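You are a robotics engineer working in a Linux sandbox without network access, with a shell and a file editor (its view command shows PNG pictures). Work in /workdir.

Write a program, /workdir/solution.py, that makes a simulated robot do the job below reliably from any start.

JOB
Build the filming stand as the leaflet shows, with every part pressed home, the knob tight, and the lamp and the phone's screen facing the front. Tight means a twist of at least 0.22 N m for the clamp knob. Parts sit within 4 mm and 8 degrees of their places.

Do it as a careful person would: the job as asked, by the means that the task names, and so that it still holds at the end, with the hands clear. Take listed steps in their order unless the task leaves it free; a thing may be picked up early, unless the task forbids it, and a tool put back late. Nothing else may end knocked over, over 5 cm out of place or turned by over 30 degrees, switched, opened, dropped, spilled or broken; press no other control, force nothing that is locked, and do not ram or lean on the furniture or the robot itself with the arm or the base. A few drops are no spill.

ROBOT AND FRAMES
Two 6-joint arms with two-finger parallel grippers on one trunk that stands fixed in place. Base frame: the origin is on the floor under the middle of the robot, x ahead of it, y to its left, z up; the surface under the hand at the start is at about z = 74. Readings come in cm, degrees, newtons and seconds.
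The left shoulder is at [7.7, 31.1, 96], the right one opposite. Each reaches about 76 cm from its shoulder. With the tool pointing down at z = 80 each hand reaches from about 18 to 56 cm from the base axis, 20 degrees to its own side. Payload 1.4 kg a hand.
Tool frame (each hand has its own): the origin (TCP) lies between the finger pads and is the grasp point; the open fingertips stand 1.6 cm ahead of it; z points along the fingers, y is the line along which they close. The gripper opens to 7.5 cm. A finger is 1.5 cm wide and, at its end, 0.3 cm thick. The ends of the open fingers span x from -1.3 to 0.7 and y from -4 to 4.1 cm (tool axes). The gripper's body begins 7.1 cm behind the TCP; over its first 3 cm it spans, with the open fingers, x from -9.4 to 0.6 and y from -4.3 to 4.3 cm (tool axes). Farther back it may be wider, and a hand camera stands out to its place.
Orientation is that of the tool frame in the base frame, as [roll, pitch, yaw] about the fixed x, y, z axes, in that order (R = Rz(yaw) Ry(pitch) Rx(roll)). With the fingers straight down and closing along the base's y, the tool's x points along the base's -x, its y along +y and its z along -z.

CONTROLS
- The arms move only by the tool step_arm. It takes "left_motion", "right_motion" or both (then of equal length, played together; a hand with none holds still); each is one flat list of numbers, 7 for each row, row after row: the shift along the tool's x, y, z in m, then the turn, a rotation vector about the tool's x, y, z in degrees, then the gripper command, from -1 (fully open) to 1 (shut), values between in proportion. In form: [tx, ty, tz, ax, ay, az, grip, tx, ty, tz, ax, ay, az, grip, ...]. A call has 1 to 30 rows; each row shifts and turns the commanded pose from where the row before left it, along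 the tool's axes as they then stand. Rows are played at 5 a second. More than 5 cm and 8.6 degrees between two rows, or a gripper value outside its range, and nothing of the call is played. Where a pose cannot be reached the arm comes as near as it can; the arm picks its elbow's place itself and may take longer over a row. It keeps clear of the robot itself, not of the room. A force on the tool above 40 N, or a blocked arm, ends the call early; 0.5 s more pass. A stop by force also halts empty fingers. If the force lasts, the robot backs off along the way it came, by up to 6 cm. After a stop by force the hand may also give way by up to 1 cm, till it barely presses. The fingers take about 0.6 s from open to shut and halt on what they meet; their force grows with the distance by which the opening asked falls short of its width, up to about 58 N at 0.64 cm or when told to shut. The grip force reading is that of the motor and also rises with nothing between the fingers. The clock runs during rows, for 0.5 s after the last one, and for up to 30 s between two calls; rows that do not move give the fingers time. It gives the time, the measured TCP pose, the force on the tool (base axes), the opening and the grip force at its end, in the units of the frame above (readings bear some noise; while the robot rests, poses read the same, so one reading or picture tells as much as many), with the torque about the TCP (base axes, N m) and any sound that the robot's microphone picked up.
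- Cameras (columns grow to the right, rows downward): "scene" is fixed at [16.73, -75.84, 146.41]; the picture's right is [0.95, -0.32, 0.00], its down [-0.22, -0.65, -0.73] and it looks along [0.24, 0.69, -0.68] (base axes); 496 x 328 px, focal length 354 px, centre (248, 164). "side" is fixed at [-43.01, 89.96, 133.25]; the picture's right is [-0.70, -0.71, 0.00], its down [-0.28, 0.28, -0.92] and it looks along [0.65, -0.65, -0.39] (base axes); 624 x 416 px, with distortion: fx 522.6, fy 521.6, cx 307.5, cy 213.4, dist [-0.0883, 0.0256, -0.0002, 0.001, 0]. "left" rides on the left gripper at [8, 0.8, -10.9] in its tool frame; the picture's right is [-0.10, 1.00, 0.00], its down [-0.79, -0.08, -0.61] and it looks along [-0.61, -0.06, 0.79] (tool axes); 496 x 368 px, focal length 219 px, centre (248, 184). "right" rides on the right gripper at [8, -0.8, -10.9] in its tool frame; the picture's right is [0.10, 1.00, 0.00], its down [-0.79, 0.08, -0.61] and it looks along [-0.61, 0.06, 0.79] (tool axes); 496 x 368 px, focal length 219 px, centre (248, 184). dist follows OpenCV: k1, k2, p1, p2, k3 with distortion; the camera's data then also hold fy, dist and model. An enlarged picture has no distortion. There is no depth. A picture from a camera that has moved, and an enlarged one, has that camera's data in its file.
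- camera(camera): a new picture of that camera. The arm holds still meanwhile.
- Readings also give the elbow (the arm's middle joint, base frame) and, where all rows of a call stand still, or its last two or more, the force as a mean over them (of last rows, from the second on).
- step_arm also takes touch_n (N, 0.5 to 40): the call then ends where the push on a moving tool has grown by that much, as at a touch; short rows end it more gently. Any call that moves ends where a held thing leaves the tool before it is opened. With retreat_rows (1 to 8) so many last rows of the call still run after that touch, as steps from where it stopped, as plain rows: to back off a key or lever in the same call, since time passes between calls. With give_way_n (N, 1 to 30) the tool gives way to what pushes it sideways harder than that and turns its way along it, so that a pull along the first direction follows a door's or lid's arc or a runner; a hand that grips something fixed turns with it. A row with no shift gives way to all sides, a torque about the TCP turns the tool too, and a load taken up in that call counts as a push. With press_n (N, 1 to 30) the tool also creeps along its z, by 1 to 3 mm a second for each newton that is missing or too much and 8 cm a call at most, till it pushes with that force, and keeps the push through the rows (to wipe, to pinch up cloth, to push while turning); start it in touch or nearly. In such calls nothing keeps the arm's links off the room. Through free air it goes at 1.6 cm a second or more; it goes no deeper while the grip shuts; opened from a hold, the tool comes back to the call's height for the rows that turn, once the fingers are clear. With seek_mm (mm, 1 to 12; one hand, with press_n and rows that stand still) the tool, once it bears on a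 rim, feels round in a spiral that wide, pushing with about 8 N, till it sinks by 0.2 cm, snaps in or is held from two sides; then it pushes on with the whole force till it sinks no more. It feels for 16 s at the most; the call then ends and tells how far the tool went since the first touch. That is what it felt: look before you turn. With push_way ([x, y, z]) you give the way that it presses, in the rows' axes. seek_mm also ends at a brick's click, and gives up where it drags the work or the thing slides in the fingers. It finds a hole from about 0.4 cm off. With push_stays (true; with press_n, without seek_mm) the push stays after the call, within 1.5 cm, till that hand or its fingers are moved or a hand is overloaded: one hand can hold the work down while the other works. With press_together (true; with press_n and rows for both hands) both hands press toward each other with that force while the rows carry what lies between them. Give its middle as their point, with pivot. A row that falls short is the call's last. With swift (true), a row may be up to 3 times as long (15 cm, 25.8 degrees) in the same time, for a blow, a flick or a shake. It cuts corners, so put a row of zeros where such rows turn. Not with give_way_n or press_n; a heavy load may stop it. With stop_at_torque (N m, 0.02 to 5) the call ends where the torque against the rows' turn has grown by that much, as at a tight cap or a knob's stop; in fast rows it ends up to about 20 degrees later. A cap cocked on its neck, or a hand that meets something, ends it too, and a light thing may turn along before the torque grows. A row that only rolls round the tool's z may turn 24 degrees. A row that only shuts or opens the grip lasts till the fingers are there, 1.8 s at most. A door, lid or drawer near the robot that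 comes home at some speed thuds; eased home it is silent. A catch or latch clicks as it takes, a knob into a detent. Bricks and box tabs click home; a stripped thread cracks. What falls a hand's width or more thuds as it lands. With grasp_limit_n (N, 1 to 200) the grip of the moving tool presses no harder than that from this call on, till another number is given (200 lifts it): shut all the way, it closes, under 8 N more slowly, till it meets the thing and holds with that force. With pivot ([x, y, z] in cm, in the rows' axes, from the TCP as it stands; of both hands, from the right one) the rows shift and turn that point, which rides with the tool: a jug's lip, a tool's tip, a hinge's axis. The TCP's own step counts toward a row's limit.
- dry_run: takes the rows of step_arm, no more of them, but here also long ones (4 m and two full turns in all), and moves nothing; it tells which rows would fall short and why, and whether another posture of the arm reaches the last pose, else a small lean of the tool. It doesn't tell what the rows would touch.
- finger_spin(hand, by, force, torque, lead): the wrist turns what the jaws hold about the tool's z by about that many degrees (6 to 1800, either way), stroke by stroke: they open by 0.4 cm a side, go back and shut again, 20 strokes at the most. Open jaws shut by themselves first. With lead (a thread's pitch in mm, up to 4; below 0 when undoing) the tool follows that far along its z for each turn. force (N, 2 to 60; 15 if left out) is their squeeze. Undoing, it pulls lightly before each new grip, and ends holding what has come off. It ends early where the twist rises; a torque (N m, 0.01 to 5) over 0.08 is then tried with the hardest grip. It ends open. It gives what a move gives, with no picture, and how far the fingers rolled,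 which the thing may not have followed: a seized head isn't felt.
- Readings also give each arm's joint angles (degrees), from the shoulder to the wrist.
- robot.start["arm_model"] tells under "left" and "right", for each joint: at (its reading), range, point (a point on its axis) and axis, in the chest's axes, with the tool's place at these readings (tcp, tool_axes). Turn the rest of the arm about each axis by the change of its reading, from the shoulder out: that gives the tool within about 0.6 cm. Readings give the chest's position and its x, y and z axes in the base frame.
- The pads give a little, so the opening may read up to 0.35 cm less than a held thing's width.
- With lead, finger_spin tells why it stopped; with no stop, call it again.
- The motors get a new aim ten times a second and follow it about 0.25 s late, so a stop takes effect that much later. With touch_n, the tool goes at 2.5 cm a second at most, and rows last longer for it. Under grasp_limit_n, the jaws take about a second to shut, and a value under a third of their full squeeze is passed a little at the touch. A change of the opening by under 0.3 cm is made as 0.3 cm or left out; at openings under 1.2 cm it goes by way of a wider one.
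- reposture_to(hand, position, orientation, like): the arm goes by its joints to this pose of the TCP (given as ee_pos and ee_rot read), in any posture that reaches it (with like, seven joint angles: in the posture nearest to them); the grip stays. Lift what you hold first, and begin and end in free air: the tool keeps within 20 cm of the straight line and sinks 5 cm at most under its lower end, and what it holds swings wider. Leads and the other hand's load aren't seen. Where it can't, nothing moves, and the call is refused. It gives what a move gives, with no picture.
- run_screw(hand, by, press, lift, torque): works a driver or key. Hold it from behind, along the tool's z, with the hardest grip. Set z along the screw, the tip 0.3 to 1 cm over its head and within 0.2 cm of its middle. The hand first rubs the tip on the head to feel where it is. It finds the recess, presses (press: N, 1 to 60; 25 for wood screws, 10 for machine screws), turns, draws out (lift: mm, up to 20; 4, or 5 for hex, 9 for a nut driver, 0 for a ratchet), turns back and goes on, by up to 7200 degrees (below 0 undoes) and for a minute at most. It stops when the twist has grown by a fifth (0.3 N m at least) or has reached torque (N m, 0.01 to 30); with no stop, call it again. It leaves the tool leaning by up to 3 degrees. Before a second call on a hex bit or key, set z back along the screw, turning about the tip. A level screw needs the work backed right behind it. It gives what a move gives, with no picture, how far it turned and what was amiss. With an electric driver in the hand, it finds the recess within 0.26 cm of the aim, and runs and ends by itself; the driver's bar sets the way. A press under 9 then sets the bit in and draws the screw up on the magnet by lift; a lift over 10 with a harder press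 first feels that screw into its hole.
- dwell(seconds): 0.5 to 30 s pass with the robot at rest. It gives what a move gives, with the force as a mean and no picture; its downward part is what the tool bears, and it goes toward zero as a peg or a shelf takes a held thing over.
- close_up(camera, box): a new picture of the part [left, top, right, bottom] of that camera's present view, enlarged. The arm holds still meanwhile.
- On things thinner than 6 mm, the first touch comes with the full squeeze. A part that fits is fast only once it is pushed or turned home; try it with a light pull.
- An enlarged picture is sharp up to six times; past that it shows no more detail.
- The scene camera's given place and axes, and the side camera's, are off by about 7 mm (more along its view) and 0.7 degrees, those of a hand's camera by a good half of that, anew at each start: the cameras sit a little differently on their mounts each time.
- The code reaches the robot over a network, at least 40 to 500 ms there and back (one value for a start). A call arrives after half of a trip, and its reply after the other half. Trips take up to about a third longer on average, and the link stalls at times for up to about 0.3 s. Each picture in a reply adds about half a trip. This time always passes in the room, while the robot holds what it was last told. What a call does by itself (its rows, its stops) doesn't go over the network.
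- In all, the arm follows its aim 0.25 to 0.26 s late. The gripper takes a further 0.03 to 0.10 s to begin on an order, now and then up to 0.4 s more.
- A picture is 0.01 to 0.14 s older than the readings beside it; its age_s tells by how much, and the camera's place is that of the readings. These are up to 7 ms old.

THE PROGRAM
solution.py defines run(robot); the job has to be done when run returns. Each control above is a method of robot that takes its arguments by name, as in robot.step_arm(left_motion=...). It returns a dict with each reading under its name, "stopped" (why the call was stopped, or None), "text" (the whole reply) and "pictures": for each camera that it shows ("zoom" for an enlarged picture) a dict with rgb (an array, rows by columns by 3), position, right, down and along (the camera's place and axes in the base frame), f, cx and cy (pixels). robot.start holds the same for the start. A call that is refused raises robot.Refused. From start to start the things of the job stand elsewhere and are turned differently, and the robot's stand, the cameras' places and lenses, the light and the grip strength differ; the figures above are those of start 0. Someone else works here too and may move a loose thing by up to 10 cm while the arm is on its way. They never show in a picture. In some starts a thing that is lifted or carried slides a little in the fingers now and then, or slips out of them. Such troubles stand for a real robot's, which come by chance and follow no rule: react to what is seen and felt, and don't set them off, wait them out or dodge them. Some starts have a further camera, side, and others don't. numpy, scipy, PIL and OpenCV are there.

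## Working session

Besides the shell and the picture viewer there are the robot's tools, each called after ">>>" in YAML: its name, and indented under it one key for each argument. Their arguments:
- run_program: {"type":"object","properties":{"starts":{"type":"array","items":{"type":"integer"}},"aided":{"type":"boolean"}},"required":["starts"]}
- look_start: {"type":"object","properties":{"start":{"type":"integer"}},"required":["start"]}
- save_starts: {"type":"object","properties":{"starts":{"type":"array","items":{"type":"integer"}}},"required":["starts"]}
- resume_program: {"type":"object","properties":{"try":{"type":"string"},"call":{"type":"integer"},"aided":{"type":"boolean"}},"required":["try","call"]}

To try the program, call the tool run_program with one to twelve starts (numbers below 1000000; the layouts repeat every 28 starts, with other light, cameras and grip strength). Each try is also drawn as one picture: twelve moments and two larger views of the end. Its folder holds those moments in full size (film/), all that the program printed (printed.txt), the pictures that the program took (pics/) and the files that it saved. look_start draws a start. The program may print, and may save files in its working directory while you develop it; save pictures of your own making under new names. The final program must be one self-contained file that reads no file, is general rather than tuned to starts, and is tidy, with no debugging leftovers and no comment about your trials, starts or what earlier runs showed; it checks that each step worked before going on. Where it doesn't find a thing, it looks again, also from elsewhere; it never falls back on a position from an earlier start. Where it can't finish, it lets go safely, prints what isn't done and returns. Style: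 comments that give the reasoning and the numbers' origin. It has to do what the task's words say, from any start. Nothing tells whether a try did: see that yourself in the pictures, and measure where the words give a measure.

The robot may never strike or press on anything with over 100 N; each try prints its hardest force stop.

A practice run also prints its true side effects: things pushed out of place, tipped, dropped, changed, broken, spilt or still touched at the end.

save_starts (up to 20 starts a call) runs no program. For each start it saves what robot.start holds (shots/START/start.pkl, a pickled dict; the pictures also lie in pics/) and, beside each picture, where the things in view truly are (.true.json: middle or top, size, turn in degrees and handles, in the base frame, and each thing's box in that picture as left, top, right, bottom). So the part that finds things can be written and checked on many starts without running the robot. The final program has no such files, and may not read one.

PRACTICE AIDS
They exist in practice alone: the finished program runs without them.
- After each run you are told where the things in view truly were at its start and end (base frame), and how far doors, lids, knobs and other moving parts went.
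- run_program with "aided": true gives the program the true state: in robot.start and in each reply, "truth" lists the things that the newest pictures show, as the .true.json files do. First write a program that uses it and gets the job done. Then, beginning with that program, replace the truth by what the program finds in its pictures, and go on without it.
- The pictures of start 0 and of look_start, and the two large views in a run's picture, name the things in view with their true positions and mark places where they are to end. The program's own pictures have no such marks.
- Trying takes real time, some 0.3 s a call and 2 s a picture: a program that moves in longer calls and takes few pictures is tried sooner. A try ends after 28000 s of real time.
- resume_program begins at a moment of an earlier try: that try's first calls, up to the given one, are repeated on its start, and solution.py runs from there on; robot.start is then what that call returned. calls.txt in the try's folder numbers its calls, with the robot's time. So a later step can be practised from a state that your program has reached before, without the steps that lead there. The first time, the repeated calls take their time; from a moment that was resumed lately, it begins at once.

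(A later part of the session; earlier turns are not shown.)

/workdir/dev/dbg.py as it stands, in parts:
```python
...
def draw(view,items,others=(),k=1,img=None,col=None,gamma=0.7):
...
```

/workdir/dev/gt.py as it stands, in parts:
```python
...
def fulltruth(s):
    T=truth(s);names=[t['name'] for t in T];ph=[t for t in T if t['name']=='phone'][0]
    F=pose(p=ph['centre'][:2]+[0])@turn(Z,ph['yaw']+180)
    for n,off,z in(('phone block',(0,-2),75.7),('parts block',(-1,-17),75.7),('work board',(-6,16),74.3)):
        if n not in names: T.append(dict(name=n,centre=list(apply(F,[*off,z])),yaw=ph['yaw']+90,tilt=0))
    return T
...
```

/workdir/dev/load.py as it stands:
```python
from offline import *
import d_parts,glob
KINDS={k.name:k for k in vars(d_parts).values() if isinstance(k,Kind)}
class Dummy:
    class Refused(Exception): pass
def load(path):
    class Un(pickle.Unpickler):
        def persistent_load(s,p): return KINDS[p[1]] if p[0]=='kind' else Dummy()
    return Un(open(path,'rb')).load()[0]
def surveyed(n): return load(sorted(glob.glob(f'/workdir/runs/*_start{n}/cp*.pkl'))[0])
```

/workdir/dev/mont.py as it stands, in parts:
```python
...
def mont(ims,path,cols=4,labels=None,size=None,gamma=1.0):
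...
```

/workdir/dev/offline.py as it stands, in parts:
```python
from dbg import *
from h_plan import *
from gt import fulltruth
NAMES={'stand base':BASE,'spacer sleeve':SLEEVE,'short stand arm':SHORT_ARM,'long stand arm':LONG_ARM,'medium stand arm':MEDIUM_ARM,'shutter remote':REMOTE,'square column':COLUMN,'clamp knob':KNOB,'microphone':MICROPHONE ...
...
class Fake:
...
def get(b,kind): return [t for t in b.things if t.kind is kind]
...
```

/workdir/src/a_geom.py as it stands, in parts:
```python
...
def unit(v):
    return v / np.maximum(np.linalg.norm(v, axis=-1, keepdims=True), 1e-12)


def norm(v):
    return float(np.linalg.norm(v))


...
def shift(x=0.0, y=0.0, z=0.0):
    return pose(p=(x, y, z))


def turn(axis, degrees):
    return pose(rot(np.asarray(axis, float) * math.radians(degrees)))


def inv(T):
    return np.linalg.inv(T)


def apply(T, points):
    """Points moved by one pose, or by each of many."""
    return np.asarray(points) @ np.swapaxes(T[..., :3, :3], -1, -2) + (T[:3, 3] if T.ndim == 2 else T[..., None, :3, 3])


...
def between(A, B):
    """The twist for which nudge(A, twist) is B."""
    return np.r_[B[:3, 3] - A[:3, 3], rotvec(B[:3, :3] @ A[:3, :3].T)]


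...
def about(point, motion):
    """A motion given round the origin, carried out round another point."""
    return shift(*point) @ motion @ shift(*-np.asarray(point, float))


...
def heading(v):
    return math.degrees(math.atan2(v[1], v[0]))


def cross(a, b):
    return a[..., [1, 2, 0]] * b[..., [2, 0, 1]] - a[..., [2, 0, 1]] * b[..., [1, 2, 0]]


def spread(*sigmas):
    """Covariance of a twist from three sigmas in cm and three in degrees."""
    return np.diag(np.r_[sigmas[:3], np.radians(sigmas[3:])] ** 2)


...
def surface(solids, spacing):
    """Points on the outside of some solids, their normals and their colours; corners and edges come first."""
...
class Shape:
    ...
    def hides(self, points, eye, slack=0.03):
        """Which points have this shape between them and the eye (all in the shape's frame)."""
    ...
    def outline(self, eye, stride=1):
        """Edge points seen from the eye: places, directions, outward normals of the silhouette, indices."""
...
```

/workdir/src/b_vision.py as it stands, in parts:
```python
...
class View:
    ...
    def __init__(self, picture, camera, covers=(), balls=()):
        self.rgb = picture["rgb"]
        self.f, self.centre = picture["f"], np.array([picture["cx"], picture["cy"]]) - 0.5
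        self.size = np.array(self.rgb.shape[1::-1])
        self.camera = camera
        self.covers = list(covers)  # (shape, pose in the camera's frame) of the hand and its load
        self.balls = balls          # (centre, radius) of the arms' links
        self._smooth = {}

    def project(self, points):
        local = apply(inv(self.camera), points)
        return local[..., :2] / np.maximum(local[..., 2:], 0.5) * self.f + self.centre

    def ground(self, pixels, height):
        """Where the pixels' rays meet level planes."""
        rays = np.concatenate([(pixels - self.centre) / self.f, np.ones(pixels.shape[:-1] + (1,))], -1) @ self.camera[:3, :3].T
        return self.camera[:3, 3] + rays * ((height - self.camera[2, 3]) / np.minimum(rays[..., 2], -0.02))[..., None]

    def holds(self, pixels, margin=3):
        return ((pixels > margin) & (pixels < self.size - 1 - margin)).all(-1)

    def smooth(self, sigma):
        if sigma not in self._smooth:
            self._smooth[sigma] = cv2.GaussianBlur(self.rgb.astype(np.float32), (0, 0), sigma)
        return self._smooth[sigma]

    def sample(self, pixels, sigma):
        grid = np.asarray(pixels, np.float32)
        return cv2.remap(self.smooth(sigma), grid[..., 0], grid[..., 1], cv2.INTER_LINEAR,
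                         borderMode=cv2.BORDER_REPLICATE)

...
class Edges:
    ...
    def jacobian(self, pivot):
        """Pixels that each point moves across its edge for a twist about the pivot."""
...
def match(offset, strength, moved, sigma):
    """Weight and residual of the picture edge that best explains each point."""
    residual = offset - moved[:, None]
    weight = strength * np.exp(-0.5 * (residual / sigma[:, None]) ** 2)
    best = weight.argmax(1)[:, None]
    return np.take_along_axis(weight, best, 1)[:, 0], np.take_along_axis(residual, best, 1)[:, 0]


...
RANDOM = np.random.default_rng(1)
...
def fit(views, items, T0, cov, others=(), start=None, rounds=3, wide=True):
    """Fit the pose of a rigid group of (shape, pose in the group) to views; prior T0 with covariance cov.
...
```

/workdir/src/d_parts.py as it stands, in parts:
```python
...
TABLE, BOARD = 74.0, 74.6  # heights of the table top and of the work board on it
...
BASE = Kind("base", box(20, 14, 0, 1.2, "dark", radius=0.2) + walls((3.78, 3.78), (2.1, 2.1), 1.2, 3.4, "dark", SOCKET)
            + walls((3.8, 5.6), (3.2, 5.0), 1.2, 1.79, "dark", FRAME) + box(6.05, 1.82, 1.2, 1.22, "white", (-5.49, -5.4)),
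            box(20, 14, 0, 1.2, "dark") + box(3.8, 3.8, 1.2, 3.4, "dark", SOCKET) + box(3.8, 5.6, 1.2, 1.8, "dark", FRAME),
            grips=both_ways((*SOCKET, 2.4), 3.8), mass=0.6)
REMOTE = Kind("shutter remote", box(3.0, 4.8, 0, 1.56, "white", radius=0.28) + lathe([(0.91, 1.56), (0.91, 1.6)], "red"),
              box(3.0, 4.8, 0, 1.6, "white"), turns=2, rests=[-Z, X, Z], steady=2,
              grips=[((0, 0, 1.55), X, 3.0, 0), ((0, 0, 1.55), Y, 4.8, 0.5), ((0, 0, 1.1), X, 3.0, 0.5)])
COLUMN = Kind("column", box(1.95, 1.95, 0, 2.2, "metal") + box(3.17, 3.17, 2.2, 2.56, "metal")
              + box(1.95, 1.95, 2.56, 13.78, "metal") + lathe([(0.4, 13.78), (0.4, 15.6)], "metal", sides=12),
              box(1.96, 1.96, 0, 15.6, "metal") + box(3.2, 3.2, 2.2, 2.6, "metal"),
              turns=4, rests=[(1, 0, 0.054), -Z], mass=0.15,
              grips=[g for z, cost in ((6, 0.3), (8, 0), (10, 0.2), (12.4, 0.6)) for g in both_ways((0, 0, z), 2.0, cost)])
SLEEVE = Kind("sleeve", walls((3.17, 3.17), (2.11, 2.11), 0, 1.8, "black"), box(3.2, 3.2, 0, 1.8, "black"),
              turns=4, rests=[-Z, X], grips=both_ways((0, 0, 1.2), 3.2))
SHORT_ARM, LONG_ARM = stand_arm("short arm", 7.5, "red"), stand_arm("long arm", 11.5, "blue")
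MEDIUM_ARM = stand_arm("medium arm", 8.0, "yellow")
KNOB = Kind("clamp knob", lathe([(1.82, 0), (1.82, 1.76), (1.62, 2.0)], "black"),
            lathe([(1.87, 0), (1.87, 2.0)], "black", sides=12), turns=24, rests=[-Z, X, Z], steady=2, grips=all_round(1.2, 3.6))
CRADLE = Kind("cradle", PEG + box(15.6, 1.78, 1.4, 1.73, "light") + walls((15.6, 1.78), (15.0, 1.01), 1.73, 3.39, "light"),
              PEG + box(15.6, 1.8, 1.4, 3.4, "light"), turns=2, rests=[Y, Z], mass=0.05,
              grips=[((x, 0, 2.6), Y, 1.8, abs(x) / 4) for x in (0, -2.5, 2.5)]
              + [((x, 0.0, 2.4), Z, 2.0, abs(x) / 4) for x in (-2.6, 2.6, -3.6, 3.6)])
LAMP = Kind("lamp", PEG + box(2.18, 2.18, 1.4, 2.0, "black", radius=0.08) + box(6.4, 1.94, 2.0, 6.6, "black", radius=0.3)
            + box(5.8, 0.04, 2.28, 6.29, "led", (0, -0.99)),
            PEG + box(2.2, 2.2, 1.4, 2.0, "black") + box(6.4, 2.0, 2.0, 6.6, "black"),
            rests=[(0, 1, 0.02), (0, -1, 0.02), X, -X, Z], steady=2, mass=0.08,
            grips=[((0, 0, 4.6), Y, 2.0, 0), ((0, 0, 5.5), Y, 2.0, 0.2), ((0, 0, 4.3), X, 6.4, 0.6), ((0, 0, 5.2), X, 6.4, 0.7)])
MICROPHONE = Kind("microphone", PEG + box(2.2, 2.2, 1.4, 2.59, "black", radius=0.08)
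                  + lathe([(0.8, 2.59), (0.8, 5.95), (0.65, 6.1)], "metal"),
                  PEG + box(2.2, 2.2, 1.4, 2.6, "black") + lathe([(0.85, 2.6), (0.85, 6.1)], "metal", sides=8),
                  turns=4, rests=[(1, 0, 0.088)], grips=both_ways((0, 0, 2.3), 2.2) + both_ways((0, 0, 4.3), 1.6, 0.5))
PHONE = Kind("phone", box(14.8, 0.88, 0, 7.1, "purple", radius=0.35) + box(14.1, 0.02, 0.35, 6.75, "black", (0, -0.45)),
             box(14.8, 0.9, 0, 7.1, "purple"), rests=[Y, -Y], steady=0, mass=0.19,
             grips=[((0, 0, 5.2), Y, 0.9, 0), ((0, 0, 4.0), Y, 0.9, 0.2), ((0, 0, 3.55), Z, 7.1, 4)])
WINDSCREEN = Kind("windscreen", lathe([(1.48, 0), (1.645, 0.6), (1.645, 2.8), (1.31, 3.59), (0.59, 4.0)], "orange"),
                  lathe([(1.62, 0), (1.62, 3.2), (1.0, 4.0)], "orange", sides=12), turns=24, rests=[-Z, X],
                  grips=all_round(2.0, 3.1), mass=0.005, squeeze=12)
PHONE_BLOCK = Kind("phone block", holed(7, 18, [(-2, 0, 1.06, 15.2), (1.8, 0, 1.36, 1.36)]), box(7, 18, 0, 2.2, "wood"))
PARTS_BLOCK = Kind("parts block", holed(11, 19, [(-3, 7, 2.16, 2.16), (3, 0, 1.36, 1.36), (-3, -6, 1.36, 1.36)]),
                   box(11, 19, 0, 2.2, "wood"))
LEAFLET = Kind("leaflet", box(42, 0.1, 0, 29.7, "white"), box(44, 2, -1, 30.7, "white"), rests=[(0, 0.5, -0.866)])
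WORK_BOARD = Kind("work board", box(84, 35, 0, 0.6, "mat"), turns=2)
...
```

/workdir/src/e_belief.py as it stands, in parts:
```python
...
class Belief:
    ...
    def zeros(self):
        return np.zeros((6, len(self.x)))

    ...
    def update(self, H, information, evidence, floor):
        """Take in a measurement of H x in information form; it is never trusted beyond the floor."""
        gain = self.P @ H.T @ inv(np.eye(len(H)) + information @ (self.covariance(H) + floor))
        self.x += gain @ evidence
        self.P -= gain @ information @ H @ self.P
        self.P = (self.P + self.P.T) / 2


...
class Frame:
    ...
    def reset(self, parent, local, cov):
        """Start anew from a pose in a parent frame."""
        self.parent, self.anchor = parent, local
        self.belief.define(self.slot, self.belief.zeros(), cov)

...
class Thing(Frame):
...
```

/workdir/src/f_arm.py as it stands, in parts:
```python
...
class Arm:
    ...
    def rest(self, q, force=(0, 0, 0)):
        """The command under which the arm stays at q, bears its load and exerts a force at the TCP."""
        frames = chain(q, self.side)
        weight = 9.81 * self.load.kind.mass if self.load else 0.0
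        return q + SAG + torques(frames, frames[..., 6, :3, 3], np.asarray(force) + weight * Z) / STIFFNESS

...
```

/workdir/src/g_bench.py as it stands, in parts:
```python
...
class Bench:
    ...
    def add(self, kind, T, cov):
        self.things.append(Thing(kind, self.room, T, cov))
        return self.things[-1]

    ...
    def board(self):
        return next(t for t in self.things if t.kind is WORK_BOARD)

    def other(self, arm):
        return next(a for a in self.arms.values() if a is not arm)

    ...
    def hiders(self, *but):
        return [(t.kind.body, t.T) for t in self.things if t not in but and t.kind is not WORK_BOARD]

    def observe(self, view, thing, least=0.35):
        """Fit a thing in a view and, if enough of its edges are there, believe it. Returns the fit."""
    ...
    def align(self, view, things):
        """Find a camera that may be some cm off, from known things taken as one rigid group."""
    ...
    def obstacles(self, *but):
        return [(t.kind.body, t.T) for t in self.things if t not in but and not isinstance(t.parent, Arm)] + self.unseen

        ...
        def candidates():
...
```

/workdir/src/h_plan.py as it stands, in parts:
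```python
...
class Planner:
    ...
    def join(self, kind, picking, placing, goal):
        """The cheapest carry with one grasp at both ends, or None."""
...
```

```bash
cd /workdir; cat > src/i_search.py <<'E'
from h_plan import *

# --------------------------------------------------------------------------------------
# Finding things wherever and however they lie. Poses are guessed by laying a model edge on
# an edge in a picture, judged by edges and colours in all views, and the best are fitted.
# --------------------------------------------------------------------------------------
# Hue and its half-width, least and most saturation, least and most brightness, with the bench top as
# grey of brightness 1. The ranges hold nine tenths of what each colour shows in light, shade and glare.
COLOURS = {"black": (0, 180, 0, 0.4, 0, 0.6), "dark": (0, 180, 0, 0.15, 0.15, 0.75), "mat": (0, 180, 0, 0.12, 0.7, 1.2),
           "metal": (0, 180, 0, 0.3, 0.5, 9), "light": (0, 180, 0, 0.25, 0.5, 9), "white": (0, 180, 0, 0.14, 1.15, 9),
           "red": (2, 7, 0.3, 1, 0.25, 9), "orange": (24, 4, 0.62, 1, 0.3, 9), "yellow": (40, 4, 0.5, 1, 0.35, 9),
           "blue": (221, 12, 0.3, 1, 0.25, 9), "purple": (290, 45, 0.18, 1, 0.2, 9), "wood": (30, 5, 0.3, 0.58, 0.35, 9),
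           "hole": (0, 180, 0.2, 1, 0, 0.9), "led": (38, 14, 0.08, 0.55, 0.9, 9)}
SUPPORTS = (WORK_BOARD, PHONE_BLOCK, PARTS_BLOCK, BASE)  # flat things that others may lie on
# The holes in which parts stand: 2.2 cm deep for the column, 1.4 for a peg, 1.7 for the phone.
PEG_HOLES = [(PHONE_BLOCK, shift(1.8, 0, 0.8) @ turn(Z, 90)), (PARTS_BLOCK, shift(3, 0, 0.8)), (PARTS_BLOCK, shift(-3, -6, 0.8))]
HOLES = {COLUMN: [(PARTS_BLOCK, shift(-3, 7))], PHONE: [(PHONE_BLOCK, shift(-2, 0, 0.45) @ turn(Z, 90))],
         CRADLE: PEG_HOLES, LAMP: PEG_HOLES, MICROPHONE: PEG_HOLES}
DIRECTIONS = np.array([(math.sqrt(1 - z * z) * math.cos(2.4 * k), math.sqrt(1 - z * z) * math.sin(2.4 * k), z)
                       for k, z in enumerate(np.linspace(-0.992, 0.992, 128))])


def likeness(hsv, ranges):
    """1 within a colour's ranges, falling to 0 outside."""
    hue, half, least_s, most_s, least_v, most_v = np.moveaxis(np.asarray(ranges, np.float32), -1, 0)
    off = np.abs((hsv[..., 0] * np.float32(1.5) - hue + 180) % 360 - 180)
    s, v = hsv[..., 1] / np.float32(250), hsv[..., 2] / np.float32(80)
    excess = np.max([(off - half) / 5, (least_s - s) / 0.1, (s - most_s) / 0.1, (least_v - v) / 0.2, (v - most_v) / 0.2], 0)
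    return np.clip(1 - excess, 0, 1)


def rotations(vectors):
    """Rotation matrices of many rotation vectors (radians)."""
    K = cross(np.eye(3), unit(vectors)[:, None])
    angle = np.linalg.norm(vectors, axis=1)[:, None, None]
    return np.eye(3) + np.sin(angle) * K + (1 - np.cos(angle)) * K @ K


class Looks:
    """For each direction from which a kind is seen: some points on its edges and some on its faces."""

    def __init__(self, kind):
        shape, rows = kind.shape, []
        points, normals, colours = surface(shape.solids, shape.reach / 7)
        inner = np.minimum(cKDTree(shape.point).query(points)[0] / 0.25, 1) ** 2
        ranges = np.array([COLOURS[colour] for colour in colours])
        for direction in DIRECTIONS:
            eye = shape.middle + 300 * direction
            edge, along, _, _ = shape.outline(eye, 1 + len(shape.point) // 400)
            i = np.linspace(0, len(edge) - 1, 56).astype(int)
            area = (0.01 + inner) * np.maximum(normals @ direction, 0) * ~shape.hides(points + 0.02 * normals, eye)
            j = np.searchsorted(np.cumsum(area), (np.arange(24) + 0.5) / 24 * area.sum())
            rows.append((edge[i], along[i], points[j], ranges[j]))
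        self.edges, self.along, self.faces, self.ranges = (np.array(column, np.float32) for column in zip(*rows))
        self.keys = [c for c in set(colours) if np.mean(colours == c) > 0.15]


looks = functools.lru_cache(None)(Looks)


class Clues:
    """A view's edges and colours, and the part of it that the robot and the known things account for."""

    def __init__(self, view, bench):
        self.view = view
        image = view.smooth(0.8)
        gx, gy = (cv2.Sobel(image, cv2.CV_32F, *order, scale=0.25) for order in ((1, 0), (0, 1)))
        size = np.hypot(gx, gy)
        gx, gy = (np.take_along_axis(g, size.argmax(2)[..., None], 2)[..., 0] for g in (gx, gy))
        floor = 2.5 * np.percentile(size.max(2), 35) + 0.04 * image.mean(2)
        edges = cv2.Canny(np.int16(100 * gx / floor), np.int16(100 * gy / floor), 60, 110, L2gradient=True) > 0
        # The direction of an edge is averaged over some pixels, as twice its angle.
        doubled = cv2.GaussianBlur(np.dstack([gx * gx - gy * gy, 2 * gx * gy]), (0, 0), 1.5)
        angle = (np.arctan2(doubled[..., 1], doubled[..., 0]) / 2 + math.pi / 2) % math.pi
        self.pixels, self.angles = np.argwhere(edges)[:, ::-1], angle[edges]
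        # nearness[k]: pixels to the next edge that runs within 17 degrees of k eighths of a half turn.
        self.nearness = np.array([np.minimum(cv2.distanceTransform(
            np.uint8(~(edges & (np.abs((angle * 8 / math.pi - k + 4) % 8 - 4) < 0.75))), cv2.DIST_L2, 3), 255)
            for k in range(8)], np.uint8)
        self.explain(bench)
        grid = np.mgrid[:view.size[0]:6, :view.size[1]:6].reshape(2, -1).T
        grid = grid[bench.on_table(view.ground(grid, BOARD)) & self.bare[grid[:, 1], grid[:, 0]]]
        grey = np.median(image[grid[:, 1], grid[:, 0]] if len(grid) > 20 else image.reshape(-1, 3), axis=0)
        self.hsv = np.uint8(np.minimum(cv2.cvtColor(image / grey, cv2.COLOR_RGB2HSV) * (1 / 1.5, 250, 80), 255))

    def explain(self, bench):
        view = self.view
        view.camera = view.eye.T
        known, filled = np.zeros((2, *view.size[::-1]), np.uint8)

        def fill(mask, shape, T):
            for solid in shape.solids:
                corners = apply(T, solid.corners)
                if (apply(inv(view.camera), corners)[:, 2] > 0).any():
                    cv2.fillConvexPoly(mask, cv2.convexHull(np.int32(view.project(corners).round())), 1)

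        for shape, T in view.covers:
            fill(known, shape, view.camera @ T)
        for centre, radius in view.balls:
            depth = apply(inv(view.camera), centre)[2]
            if depth > radius:
                cv2.circle(known, np.int32(view.project(centre)).tolist(), int(view.f * radius / depth), 1, -1)
        for thing in bench.standing():
            if thing.kind is not WORK_BOARD:
                fill(filled if thing.kind in SUPPORTS else known, thing.kind.body, thing.T)
            if thing.kind in SUPPORTS:
                points, along, _, _ = thing.kind.shape.outline(apply(inv(thing.T), view.camera[:3, 3]), 2)
                ends = apply(thing.T, points[:, None] + along[:, None] * thing.kind.shape.step * np.array([[-1], [1]]))
                cv2.polylines(known, np.int32(view.project(ends).round()), False, 1)
        self.open = cv2.dilate(known, np.ones((5, 5), np.uint8)) == 0
        self.open[[0, -1]] = self.open[:, [0, -1]] = False
        self.bare = self.open & (filled == 0)

    def _at(self, pixels):
        pixels = np.clip(np.rint(pixels), 0, self.view.size - 1).astype(int)
        return pixels[..., 1], pixels[..., 0]

    def judge(self, kind, poses, tolerance):
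        """For each pose: the matched and the open share of its edges, then of its faces."""
        view, look = self.view, looks(kind)
        T = (inv(view.camera) @ poses).astype(np.float32)
        middle = apply(T, kind.shape.middle[None])[:, 0]
        seen = np.argmin(np.einsum("nij,ni->nj", T[:, :3, :3], middle) @ DIRECTIONS.T, 1)
        points, along, faces = apply(T, look.edges[seen]), look.along[seen] @ np.swapaxes(T[:, :3, :3], 1, 2), apply(T, look.faces[seen])
        depth = np.maximum(points[..., 2:], 1)
        flat = points[..., :2] / depth
        run = along[..., :2] - flat * along[..., 2:]
        at = self._at(flat * view.f + view.centre)
        off = self.nearness[(np.rint(np.arctan2(run[..., 1], run[..., 0]) * (8 / math.pi)).astype(int) % 8, *at)]
        edges, edges_open = np.exp(-0.5 * (off / (1 + tolerance * view.f / depth[..., 0])) ** 2), self.open[at]
        at = self._at(faces[..., :2] / np.maximum(faces[..., 2:], 1) * view.f + view.centre)
        colours, colours_open = likeness(self.hsv[at], look.ranges[seen]), self.open[at]
        return np.stack([edges * edges_open, edges_open], 0).mean(2), np.stack([colours * colours_open, colours_open], 0).mean(2)

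    def guess(self, kind, bench, level):
        """Poses in which one of the kind's level edges lies on an open edge beside one of its colours."""
        view, look = self.view, looks(kind)
        seeds = np.flatnonzero(self.open[self._at(self.pixels)] & bench.on_table(view.ground(self.pixels, BOARD + 1)))
        across = np.c_[-np.sin(self.angles[seeds]), np.cos(self.angles[seeds])]
        beside = self.hsv[self._at(self.pixels[seeds] + np.multiply.outer((-3, 3), across))]
        seeds = seeds[np.max([likeness(beside, COLOURS[key]) for key in look.keys], (0, 1), initial=0) > 0.7]
        if len(seeds) < 15:
            return np.zeros((0, 4, 4))
        seeds = RANDOM.choice(seeds, min(6 * len(seeds), 12000 if kind.shape.reach > 20 else 2500))
        pixels, angles = self.pixels[seeds], self.angles[seeds]
        # The first rest is the most common one.
        poses = np.array(kind.rests)[RANDOM.integers(len(kind.rests), size=len(seeds)) * (RANDOM.random(len(seeds)) < 0.7)]
        side = RANDOM.choice(np.flatnonzero(DIRECTIONS[:, 2] > 0.5), len(seeds))
        seen = np.argmax(np.einsum("nij,ni->nj", poses[:, :3, :3], DIRECTIONS[side]) @ DIRECTIONS.T, 1)
        along = look.along[seen] @ np.swapaxes(poses[:, :3, :3], 1, 2)
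        rows, which = np.arange(len(seeds)), (RANDOM.random(along.shape[:2]) * (np.abs(along[..., 2]) < 0.3)).argmax(1)
        point, along = apply(poses, look.edges[seen, which][:, None])[:, 0], along[rows, which]
        height = level(view.ground(pixels, BOARD + point[:, 2])) + point[:, 2]
        spot = view.ground(pixels, height)
        run = view.ground(pixels + np.c_[np.cos(angles), np.sin(angles)], height) - spot
        yaw = np.arctan2(run[:, 1], run[:, 0]) - np.arctan2(along[:, 1], along[:, 0]) + math.pi * RANDOM.integers(2, size=len(seeds))
        motion = np.tile(np.eye(4), (len(seeds), 1, 1))
        motion[:, :3, :3] = rotations(np.outer(yaw, Z))
        motion[:, :3, 3] = spot - apply(motion, point[:, None])[:, 0]
        return motion @ poses


class Search:
    """A search for things in some views."""

    def __init__(self, bench, views):
        self.bench, self.clues = bench, [Clues(view, bench) for view in views]

    def _map_heights(self):
        """Heights of what a thing may lie on, on a grid of 0.25 cm; each is shrunk by one cell."""
        self.heights = np.full((480, 720), TABLE, np.float32)
        solids = [apply(t.T, solid.corners) for t in self.bench.standing() if t.kind is not LEAFLET for solid in t.kind.body.solids]
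        for corners in sorted(solids, key=lambda corners: corners[:, 2].max()):
            # Nothing lies on what is as narrow and tall as the stand or the phone.
            if corners[:, 2].max() < BOARD + 4:
                cv2.fillConvexPoly(self.heights, cv2.convexHull(np.int32(4 * corners[:, [1, 0]] + (360.5, 0.5))), corners[:, 2].max())
        self.heights = cv2.erode(self.heights, np.ones((3, 3), np.uint8))

    def level(self, points):
        cells = np.clip(np.rint(4 * points[..., :2] + (0, 360)), 0, (479, 719)).astype(int)
        return self.heights[cells[..., 0], cells[..., 1]]

    def dropped(self, kind, poses):
        probes = apply(poses, kind.probes[:120])
        poses = poses.copy()
        poses[:, 2, 3] += (self.level(probes) - probes[..., 2]).max(1)
        return poses

    def judge(self, kind, poses, tolerance, clues=None):
        # What no view shows counts as a poor match.
        sums = np.tile(np.array([[0.06], [0.3]]), (2, 1, len(poses)))
        middles = apply(poses, kind.shape.middle[None])[:, 0]
        for clue in clues or self.clues:
            view = clue.view
            margin = kind.shape.reach * view.f / np.linalg.norm(middles - view.camera[:3, 3], axis=1)
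            near = np.flatnonzero(view.holds(view.project(middles), -0.7 * margin[:, None]))
            if len(near):
                sums[..., near] += clue.judge(kind, poses[near], tolerance)
        edges, colours = sums[:, 0] / sums[:, 1]
        return edges * (0.2 + 0.8 * colours), colours

    def unlike(self, kind, poses, scores, count):
        """The best few poses that differ from each other."""
        order, chosen = np.argsort(-scores), []
        marks = kind.shape.middle + 0.6 * np.diag(kind.shape.high - kind.shape.middle)
        places = apply(poses[order], marks)
        while len(order) and len(chosen) < count:
            chosen.append(order[0])
            twins = apply(poses[order[0]] @ kind.symmetries, marks)
            far = np.linalg.norm(places[:, None] - twins, axis=-1).max(2).min(1) > 0.4 + 0.15 * kind.shape.reach
            order, places = order[far], places[far]
        return poses[chosen]

    def refine(self, kind, poses):
        """Let each pose creep toward a better match, leaning if it must."""
        reach, middle = kind.shape.reach, kind.shape.middle
        lean = 0 if kind in SUPPORTS or kind is LEAFLET else 1
        for scale in (1.0, 0.8, 0.6, 0.4, 0.25):
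            step = scale * (0.25 + 0.04 * reach)
            trials = np.repeat(poses, 40, 0)
            noise = RANDOM.normal(size=(len(trials), 5)) * (RANDOM.random((len(trials), 5)) < 0.6)
            noise[::40] = 0
            centres = apply(trials, middle[None])[:, 0] + step * noise[:, :3] * (1, 1, 0)
            trials[:, :3, :3] = rotations(noise[:, [3, 4, 2]] * (0.15 * scale * lean, 0.15 * scale * lean, step / reach)) @ trials[:, :3, :3]
            trials[:, :3, 3] = centres - trials[:, :3, :3] @ middle
            trials = self.dropped(kind, trials)
            scores = self.judge(kind, trials, 0.6 * step)[0].reshape(-1, 40)
            poses = trials.reshape(-1, 40, 4, 4)[np.arange(len(poses)), scores.argmax(1)]
        return poses, scores.max(1)

    def showing(self, kind, T, share=0.25):
        """The views that hold a good part of a thing at a pose, the sharpest first."""
        probes = apply(T, kind.probes)
        views = [(clue.view, clue.view.holds(clue.view.project(probes)).mean()) for clue in self.clues]
        views.sort(key=lambda pair: -pair[1] ** 2 * pair[0].f / norm(pair[0].camera[:3, 3] - T[:3, 3]))
        return [view for view, part in views if part > share]

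    def best(self, kind):
        """The likeliest pose of one more thing of this kind, as a fit with its score."""
        self._map_heights()
        tolerance, guesses = 0.15 + 0.03 * kind.shape.reach, []
        for clue in self.clues:
            clue.explain(self.bench)
            poses = clue.guess(kind, self.bench, self.level)
            if len(poses):
                guesses += list(poses[np.argsort(-self.judge(kind, poses, tolerance, [clue])[0])[:150]])
        poses = [block.T @ hole @ turn(Z, angle) for holder, hole in HOLES.get(kind, []) for block in self.bench.all(holder)
                 for angle in range(0, 360 // kind.turns, 180 if kind is PHONE else 90)]
        if poses:
            poses = list(self.unlike(kind, np.array(poses), self.judge(kind, np.array(poses), tolerance)[0], 2))
        if guesses:
            guesses = self.dropped(kind, np.array(guesses))
            leaders = self.unlike(kind, *self.refine(kind, self.unlike(kind, guesses, self.judge(kind, guesses, tolerance)[0], 12)), 2)
            # A thing turned end for end or on its back has much the same outline, so these are tried too.
            flips = [about(kind.shape.middle, turn(axis, 180)) for axis in (X, Y, Z)]
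            flips = [T for T in leaders[0] @ np.array(flips) if max(rest[2, :3] @ T[2, :3] for rest in kind.rests) > 0.8]
            poses += list(self.unlike(kind, *self.refine(kind, np.array([*leaders, *flips])), 4))
        results = []
        for T in poses:
            level = kind in SUPPORTS or kind is LEAFLET
            cov = spread(0.5, 0.5, 0.5, 0.7, 0.7, 2) if level else spread(0.25, 0.25, 0.2, 4, 4, 4)
            result = fit(self.showing(kind, T, 0.1)[:5], [(kind.shape, np.eye(4))], T, cov, self.bench.hiders())
            result.score = result.support * (0.2 + 0.8 * self.judge(kind, result.T[None], 0.1)[1][0]) * min(1, result.count / 40)
            results.append(result)
        return sorted(results, key=lambda result: -result.score)
E
./py - <<'E'
s=open('src/g_bench.py').read()
s=s.replace('''    def other(self, arm):''','''    def all(self, kind):
        return [t for t in self.things if t.kind is kind]

    def standing(self):
        return [t for t in self.things if not isinstance(t.parent, Arm)]

    def on_table(self, points):
        """Roughly: the table goes on for 20 cm round the board, but for 4 cm only at the robot's side."""
        if not self.all(WORK_BOARD):
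            return (np.abs(points[..., :2] - (48, 0)) < (34, 68)).all(-1)
        return (np.abs(apply(inv(self.board.T), points)[..., :2] - (0, 5)) < (62, 30)).all(-1)

    def other(self, arm):''')
s=s.replace("for t in self.things if t not in but and not isinstance(t.parent, Arm)] + self.unseen","for t in self.standing() if t not in but] + self.unseen")
open('src/g_bench.py','w').write(s)
s=open('src/b_vision.py').read()
s=s.replace('''        self._smooth = {}
''','')
s=s.replace('''    def smooth(self, sigma):
        if sigma not in self._smooth:
            self._smooth[sigma] = cv2.GaussianBlur(self.rgb.astype(np.float32), (0, 0), sigma)
        return self._smooth[sigma]
''','''    @functools.lru_cache(8)
    def smooth(self, sigma):
        return cv2.GaussianBlur(self.rgb.astype(np.float32), (0, 0), sigma)
''')
open('src/b_vision.py','w').write(s)
E
sed -i 's/from h_plan import/from i_search import/' dev/offline.py
cat > dev/s1.py <<'E'
from load import *
ims=[]
for n in range(28,40):
    b,V=surveyed(n);t0=time.time();o=[]
    S=Search(b,V[:1]);R=S.best(WORK_BOARD);t=[t for t in fulltruth(n%28) if t['name']=='work board'][0]
    print(n,[(round(r.score,2),r.T[:3,3]-t['centre'],round(heading(r.T[:,0])-t['yaw'])) for r in R[:3]],round(time.time()-t0,1))
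    it=[(WORK_BOARD.shape,R[0].T)];b.add(WORK_BOARD,candidates(t)[0],np.eye(6));t0=time.time()
    R=S.best(LEAFLET);print('   leaflet',[(round(r.score,2),apply(inv(b.board.T),r.T[:3,3]),round(heading(r.T[:,0])-t['yaw'])) for r in R[:3]],round(time.time()-t0,1))
    ims.append(draw(V[0],it+[(LEAFLET.shape,R[0].T)]))
mont(ims,'v/a.png',4)
E
./py dev/s1.py
```

```text
28 [(np.float64(0.62), array([ -3.62, -20.  ,  -1.22]), -2), (np.float64(0.47), array([-0.37,  5.71,  0.05]), 181)] 0.2
   leaflet [(np.float64(0.42), array([ 40.35, -13.49,   3.48]), 179), (np.float64(0.39), array([ 53.46, -14.43,   1.86]), 178)] 0.1
29 [(np.float64(0.5), array([ 2.13, -0.74, -0.28]), 179), (np.float64(0.47), array([ 37.38, -16.26,  -0.96]), -1)] 0.2
   leaflet [(np.float64(0.64), array([ 4.62, 29.15,  1.77]), 6), (np.float64(0.45), array([ 3.65, 29.35,  1.  ]), 187)] 0.1
30 [(np.float64(0.42), array([-1.06,  1.28, -0.04]), 180), (np.float64(0.09), array([34.58, 12.56, -0.67]), 180)] 0.2
   leaflet [(np.float64(0.64), array([ 3.88, 22.92,  1.28]), -3), (np.float64(0.4), array([ 1.66, 36.15,  1.87]), 220)] 0.1
31 [(np.float64(0.45), array([ 0.14, -1.73, -0.21]), 180), (np.float64(0.31), array([ 35.12, -16.14,  -0.27]), 180)] 0.2
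   leaflet [(np.float64(0.63), array([-4.26, 25.58,  1.07]), 2), (np.float64(0.45), array([36.24, 51.11,  2.63]), 51)] 0.1
32 [(np.float64(0.5), array([ 0.05, -0.1 ,  1.19]), -361), (np.float64(0.41), array([ 0.23, 10.69,  0.96]), -361)] 0.2
   leaflet [(np.float64(0.62), array([14.87, 21.55,  2.78]), -354), (np.float64(0.09), array([ 4.99, 24.43,  1.11]), -179)] 0.1
33 [(np.float64(0.52), array([ 51.64, -97.25,  -0.25]), 4), (np.float64(0.46), array([-0.47,  1.1 ,  0.32]), -1)] 0.2
   leaflet [(np.float64(0.61), array([-4.09, 25.76,  1.59]), -6), (np.float64(0.19), array([-20.23, -17.44,   1.62]), 0)] 0.2
34 [(np.float64(0.53), array([-2.47,  3.32, -1.14]), 180), (np.float64(0.43), array([  9.37, -93.67,   0.21]), 9)] 0.2
   leaflet [(np.float64(0.45), array([-18.15,  13.75,   1.88]), 179)] 0.1
35 [(np.float64(0.44), array([-0.27,  1.32, -0.39]), 179), (np.float64(0.41), array([-0.61, 14.07, -0.19]), 179)] 0.2
   leaflet [(np.float64(0.57), array([ 9.11, 20.98,  1.67]), -2), (np.float64(0.52), array([12.19, 24.2 ,  1.59]), -3)] 0.1
36 [(np.float64(0.43), array([ 0.31, -0.3 ,  0.18]), -360), (np.float64(0.41), array([  0.01, -15.3 ,   0.05]), -360)] 0.2
   leaflet [(np.float64(0.29), array([-14.42,  29.07,   1.23]), -356)] 0.2
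37 [(np.float64(0.46), array([ 1.28, 11.21,  0.2 ]), -360), (np.float64(0.15), array([ 1.02, -1.45, -0.16]), -360)] 0.2
   leaflet [(np.float64(0.22), array([ 14.23, -15.63,   1.84]), -360), (np.float64(0.2), array([  6.25, -15.85,   1.56]), -360)] 0.2
38 [(np.float64(0.52), array([-0.  , -1.36, -1.14]), -360), (np.float64(0.41), array([  0.24, -32.66,  -0.88]), -360)] 0.2
   leaflet [(np.float64(0.63), array([-4.55, 25.83,  0.73]), -357), (np.float64(0.25), array([-0.08, 23.06,  1.21]), -366)] 0.1
39 [(np.float64(0.49), array([-36.94,   9.38,   0.12]), 180), (np.float64(0.38), array([ 1.08,  0.26, -0.48]), 0)] 0.2
   leaflet [(np.float64(0.57), array([-2.15, 26.35,  1.33]), -6), (np.float64(0.48), array([ 4.25, 32.08,  1.27]), -5)] 0.1
```

```bash
cd /workdir; cat >> src/i_search.py <<'E'

    def adopt(self, kind, result, thing=None):
        """Believe a fit: tie the thing to the camera that shows it best, then let the other views check it."""
        bench, T, views = self.bench, result.T, self.showing(kind, result.T)
        cov = spread(2, 2, 0.3, 5, 5, 5)
        if kind in SUPPORTS:
            T = self.dropped(kind, (shift(*T[:3, 3]) @ turn(Z, heading(T[:, 0])))[None])[0]
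            cov = spread(2, 2, 0.03, 0.1, 0.1, 3)
        thing = thing or Thing(kind, bench.room, T, cov)
        thing.reset(bench.room, T, cov)
        bench.things.append(thing)
        for view in views[:1]:
            H = thing.jacobian(T[:3, 3]) - view.eye.jacobian(T[:3, 3])
            bench.belief.update(H, inv(result.cov), inv(result.cov) @ between(T, result.T), spread(0.06, 0.06, 0.1, 0.5, 0.5, 0.4))
        for view in views[1:5]:
            bench.observe(view, thing)
        return thing


def find_board(clue):
    """The board's edges are faint, but all round them its grey is bluer and darker than the table's beige."""
    view, along = clue.view, (np.arange(14) + 0.5) / 7 - 1
    rims = [[(42 * a, s * (17.5 + out), 0) for a in along] for out in (-1.2, 1.2) for s in (1, -1)]
    ends = [[(s * (42 + out), 17.5 * a, 0) for a in along] for out in (-1.2, 1.2) for s in (1, -1)]
    pairs = np.concatenate([np.reshape(rims, (2, -1, 3)), np.reshape(ends, (2, -1, 3))], 1)
    # A plan of the table in cells of 0.5 cm, from x = -20 and y = -90.
    pixels = view.project(np.dstack([*np.mgrid[-20:110:0.5, -90:90:0.5], np.full((260, 360), BOARD - 0.3)]))
    plan = np.log(view.sample(pixels, 1.0) + 5)
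    blue, light = plan[..., 2] - plan[..., 0], np.where(clue.open[clue.at(pixels)], plan[..., 1], np.nan)
    x, y = (np.ravel(cells)[:, None] for cells in np.mgrid[90:180, 110:250])
    best = 0.0, None
    for yaw in np.arange(-110, -69.9, 1.25):
        inside, outside = ((x + dx, y + dy) for dx, dy, _ in np.rint(2 * apply(turn(Z, yaw), pairs)).astype(int).transpose(0, 2, 1))
        bluer, darker = blue[inside] - blue[outside], light[outside] - light[inside]
        score = ((bluer > 0.05) & (bluer < 0.3) & (darker > 0.03) & (darker < 0.45)).mean(1)
        near = score > score.max() - 0.03
        if score.max() > best[0]:
            best = score.max(), shift(np.median(x[near]) / 2 - 20, np.median(y[near]) / 2 - 90, TABLE) @ turn(Z, yaw)
    return best
E
sed -i 's/self\._at(/self.at(/g; s/def _at(/def at(/' src/i_search.py
cat > dev/s1.py <<'E'
from load import *
for n in range(28,40):
    b,V=surveyed(n);t0=time.time();o=[]
    t=[t for t in fulltruth(n%28) if t['name']=='work board'][0]
    S=Search(b,V[:1]);s,T=find_board(S.clues[0])
    f=fit(V[:1],[(WORK_BOARD.shape,np.eye(4))],T,spread(.8,.8,.2,.3,.3,1))
    print(n,round(s,2),T[:3,3]-t['centre'],round(heading(T[:,0])-t['yaw'],1),round(f.support,2),f.T[:3,3]-t['centre'],round(time.time()-t0,1))
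for n in range(28):
    b=Bench(Fake(n));t=[t for t in fulltruth(n%28) if t['name']=='work board'][0];o=[]
    for c in ('scene','left','right'):
        s,T=find_board(Clues(b.view(c,b.lenses[c]),b));o.append(f'{s:.2f} {T[:2,3]-t["centre"][:2]}')
    print(n,*o)
E
./py dev/s1.py
```

```text
28 0.25 [ 0.15  1.52 -0.3 ] 0.5 0.6 [-0.21  2.03  0.05] 0.5
29 0.79 [ 2.08 -0.24 -0.3 ] 0.2 0.59 [ 2.14 -0.74 -0.29] 0.5
30 0.38 [-0.8  1.  -0.3] -0.2 0.49 [-1.02  1.21 -0.16] 0.5
31 0.25 [ 0.  -1.3 -0.3] 0.0 0.53 [ 0.13 -1.71 -0.19] 0.5
32 0.55 [ 0.6  0.5 -0.3] -361.2 0.53 [0.11 0.52 0.72] 0.5
33 0.46 [-0.75  0.5  -0.3 ] -1.2 0.54 [-0.53  0.74  0.01] 0.6
34 0.45 [-2.4  3.2 -0.3] -1.0 0.55 [-3.05  2.79 -0.38] 0.6
35 0.61 [-0.45  1.22 -0.3 ] 0.5 0.51 [-0.3   1.28 -0.37] 0.6
36 0.82 [ 0.07  0.4  -0.3 ] -360.2 0.49 [ 0.25 -0.22  0.01] 0.6
37 0.73 [ 0.92 -0.6  -0.3 ] -359.0 0.65 [ 0.99 -1.39 -0.25] 0.5
38 0.55 [ 0.  -2.  -0.3] -358.8 0.6 [ 0.02 -1.45 -0.9 ] 0.6
39 0.54 [ 1.   0.5 -0.3] 0.0 0.44 [ 1.1   0.29 -0.44] 0.6
0 0.55 [-0.35  1.52] 0.38 [-0.1  -0.48] 0.39 [0.65 1.52]
1 0.57 [ 0.08 -1.99] 0.34 [1.33 1.76] 0.30 [ 3.08 -2.99]
2 0.64 [ 1.45 -0.75] 0.30 [-2.8  0.5] 0.29 [-1.8  0. ]
3 0.48 [-1.  -2.3] 0.32 [-2.  -0.3] 0.29 [ 3.5  -4.05]
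4 0.61 [1.6  0.75] 0.34 [-1.4  1. ] 0.29 [-5.4  1. ]
5 0.59 [0.  2.5] 0.41 [0.5 2.5] 0.29 [2.   0.25]
6 0.61 [0.1 0.2] 0.38 [-2.15 -2.8 ] 0.34 [-0.9  0.7]
7 0.64 [1.05 0.22] 0.39 [0.05 1.47] 0.25 [-1.45 -0.28]
8 0.48 [0.82 1.9 ] 0.36 [-0.68  1.9 ] 0.30 [ 0.07 -0.6 ]
9 0.59 [ 0.92 -3.6 ] 0.32 [-0.08  0.4 ] 0.34 [-2.33 -3.1 ]
10 0.46 [ 0.5 -0.5] 0.38 [ 0.25 -1.25] 0.34 [ 0.25 -0.25]
11 0.30 [-0.5  2. ] 0.38 [ 1.   -0.75] 0.25 [1.25 1.  ]
12 0.64 [-0.1 -1.1] 0.29 [-0.6  0.9] 0.30 [2.4  1.15]
13 0.57 [-0.62 -0.69] 0.32 [0.88 0.81] 0.36 [-0.62  4.31]
14 0.55 [-1.3  -0.55] 0.34 [ 0.2 -0.8] 0.29 [-2.05  2.2 ]
15 0.62 [-0.5   1.25] 0.32 [ 0.  -0.5] 0.39 [-5.5  2. ]
16 0.59 [-1.2 -0.1] 0.41 [-1.2   1.65] 0.18 [ -1.2 -38.6]
17 0.80 [ 1.05 -0.45] 0.32 [ 1.3  -0.45] 0.29 [-0.2 -8.2]
18 0.71 [2.94 0.8 ] 0.30 [-1.06  1.55] 0.27 [-1.56 -2.2 ]
19 0.41 [1.7  0.75] 0.20 [-2.8   2.25] 0.30 [2.2 1. ]
20 0.79 [-0.4 -0.4] 0.32 [-1.15  2.85] 0.32 [1.6 1.1]
21 0.77 [0.6 0.9] 0.38 [-1.4   2.15] 0.32 [-1.4  -0.85]
22 0.55 [-2.  -2.4] 0.30 [ 0.5 -0.9] 0.29 [ 1.5 -0.4]
23 0.75 [0.1 1.2] 0.32 [-1.9 -0.3] 0.32 [5.6 0.7]
24 0.57 [0.8  0.05] 0.34 [1.3  0.05] 0.32 [0.8  2.05]
25 0.41 [-1.5  0.2] 0.34 [ 0.5 -0.8] 0.39 [ 0.5  -0.05]
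26 0.66 [0.8 0.7] 0.36 [-0.7 -1.3] 0.32 [ 3.8 -4.3]
27 0.52 [ 1.32 -1.7 ] 0.34 [-0.68  1.3 ] 0.36 [ 0.07 -0.2 ]
```

```bash
cd /workdir; cat > dev/s2.py <<'E'
from load import *
def err(b,kind,T,n):
    ts=[t for t in fulltruth(n%28) if NAMES[t['name']] is kind]
    if not ts: return apply(inv(b.board.T),T[:3,3])
    bt=[t for t in fulltruth(n%28) if t['name']=='parts block'][0];ref=b.all(PARTS_BLOCK)
    c=apply(T,kind.shape.middle)-((ref[0].middle-bt['centre'])*[1,1,0] if ref else 0);t=min(ts,key=lambda t:norm(c-t['centre']))
    tilt=math.degrees(math.acos(np.clip(T[2,2],-1,1)))
    return f"{norm(c-t['centre']):.1f}cm tilt {tilt:.0f}/{t['tilt']}"+(' BAD' if norm(c-t['centre'])>1 or abs(tilt-t['tilt'])>6 else '')
def run(n,show=False):
    b,V=surveyed(n);b.unseen=[];t0=time.time()
    S=Search(b,V[:1]);s,T=find_board(S.clues[0])
    S.adopt(WORK_BOARD,fit(V[:1],[(WORK_BOARD.shape,np.eye(4))],T,spread(.8,.8,.2,.3,.3,1)))
    S=Search(b,V[1:7]);missing=[];o=[]
    def find(S,kind,least):
        R=S.best(kind);ok=bool(R) and R[0].score>least
        o.append(f"{kind.name[:9]} {'/'.join('%.2f'%r.score for r in R[:2])} {err(b,kind,R[0].T,n) if R else ''}{'' if ok else ' MISS'};")
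        if ok: S.adopt(kind,R[0]).R=R
        return ok
    for kind in (PARTS_BLOCK,PHONE_BLOCK,BASE,LONG_ARM,MEDIUM_ARM,SHORT_ARM):
        if not find(S,kind,.5): missing.append(kind)
    al=[]
    for v in V[7:]:
        v.camera=v.eye.T;vis=[t for t in b.things if v.holds(v.project(apply(t.T,t.kind.probes))).mean()>.1 or t.kind is WORK_BOARD]
        al.append(round(b.align(v,vis).support,2))
        for t in vis: b.observe(v,t)
    o.append(str(al));S=Search(b,V[1:])
    for kind in missing+[LEAFLET,PHONE,REMOTE,WINDSCREEN,LAMP,KNOB,SLEEVE,SLEEVE,SLEEVE,CRADLE,COLUMN,MICROPHONE]: find(S,kind,.3)
    print(n,f'{time.time()-t0:.0f}s',*o,flush=True)
    return b,V
if __name__=='__main__':
    for n in sys.argv[1:]: b,V=run(int(n))
    for v in V: v.camera=v.eye.T
    mont([draw(v,[(t.kind.shape,t.T) for t in b.things if t.kind is not WORK_BOARD]) for v in V[1:]],'v/a.png',4,size=(496,350))
E
./py dev/s2.py 28 29 30 31 32 33 > /tmp/o1 & ./py dev/s2.py 34 35 36 37 38 39 > /tmp/o2; wait; cat /tmp/o1 /tmp/o2 | sed 's/ 0.[0-9]cm tilt 0\/0//g; s/ 0.[0-9]cm tilt [12]\/0//g'
```

```text
Traceback (most recent call last):
  File "/workdir/dev/s2.py", line 31, in <module>
    for n in sys.argv[1:]: b,V=run(int(n))
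                               ~~~^^^^^^^^
  File "/workdir/dev/s2.py", line 12, in run
    S.adopt(WORK_BOARD,fit(V[:1],[(WORK_BOARD.shape,np.eye(4))],T,spread(.8,.8,.2,.3,.3,1)))
    ~~~~~~~^^^^^^^^^^^^^^^^^^^^^^^^^^^^^^^^^^^^^^^^^^^^^^^^^^^^^^^^^^^^^^^^^^^^^^^^^^^^^^^^^
  File "/workdir/src/i_search.py", line 272, in adopt
    T = self.dropped(kind, (shift(*T[:3, 3]) @ turn(Z, heading(T[:, 0])))[None])[0]
        ~~~~~~~~~~~~^^^^^^^^^^^^^^^^^^^^^^^^^^^^^^^^^^^^^^^^^^^^^^^^^^^^^^^^^^^^
  File "/workdir/src/i_search.py", line 186, in dropped
    poses[:, 2, 3] += (self.level(probes) - probes[..., 2]).max(1)
                       ~~~~~~~~~~^^^^^^^^
  File "/workdir/src/i_search.py", line 181, in level
    return self.heights[cells[..., 0], cells[..., 1]]
           ^^^^^^^^^^^^
AttributeError: 'Search' object has no attribute 'heights'
Traceback (most recent call last):
  File "/workdir/dev/s2.py", line 31, in <module>
    for n in sys.argv[1:]: b,V=run(int(n))
                               ~~~^^^^^^^^
  File "/workdir/dev/s2.py", line 12, in run
    S.adopt(WORK_BOARD,fit(V[:1],[(WORK_BOARD.shape,np.eye(4))],T,spread(.8,.8,.2,.3,.3,1)))
    ~~~~~~~^^^^^^^^^^^^^^^^^^^^^^^^^^^^^^^^^^^^^^^^^^^^^^^^^^^^^^^^^^^^^^^^^^^^^^^^^^^^^^^^^
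  File "/workdir/src/i_search.py", line 272, in adopt
    T = self.dropped(kind, (shift(*T[:3, 3]) @ turn(Z, heading(T[:, 0])))[None])[0]
        ~~~~~~~~~~~~^^^^^^^^^^^^^^^^^^^^^^^^^^^^^^^^^^^^^^^^^^^^^^^^^^^^^^^^^^^^
  File "/workdir/src/i_search.py", line 186, in dropped
    poses[:, 2, 3] += (self.level(probes) - probes[..., 2]).max(1)
                       ~~~~~~~~~~^^^^^^^^
  File "/workdir/src/i_search.py", line 181, in level
    return self.heights[cells[..., 0], cells[..., 1]]
           ^^^^^^^^^^^^
AttributeError: 'Search' object has no attribute 'heights'
```

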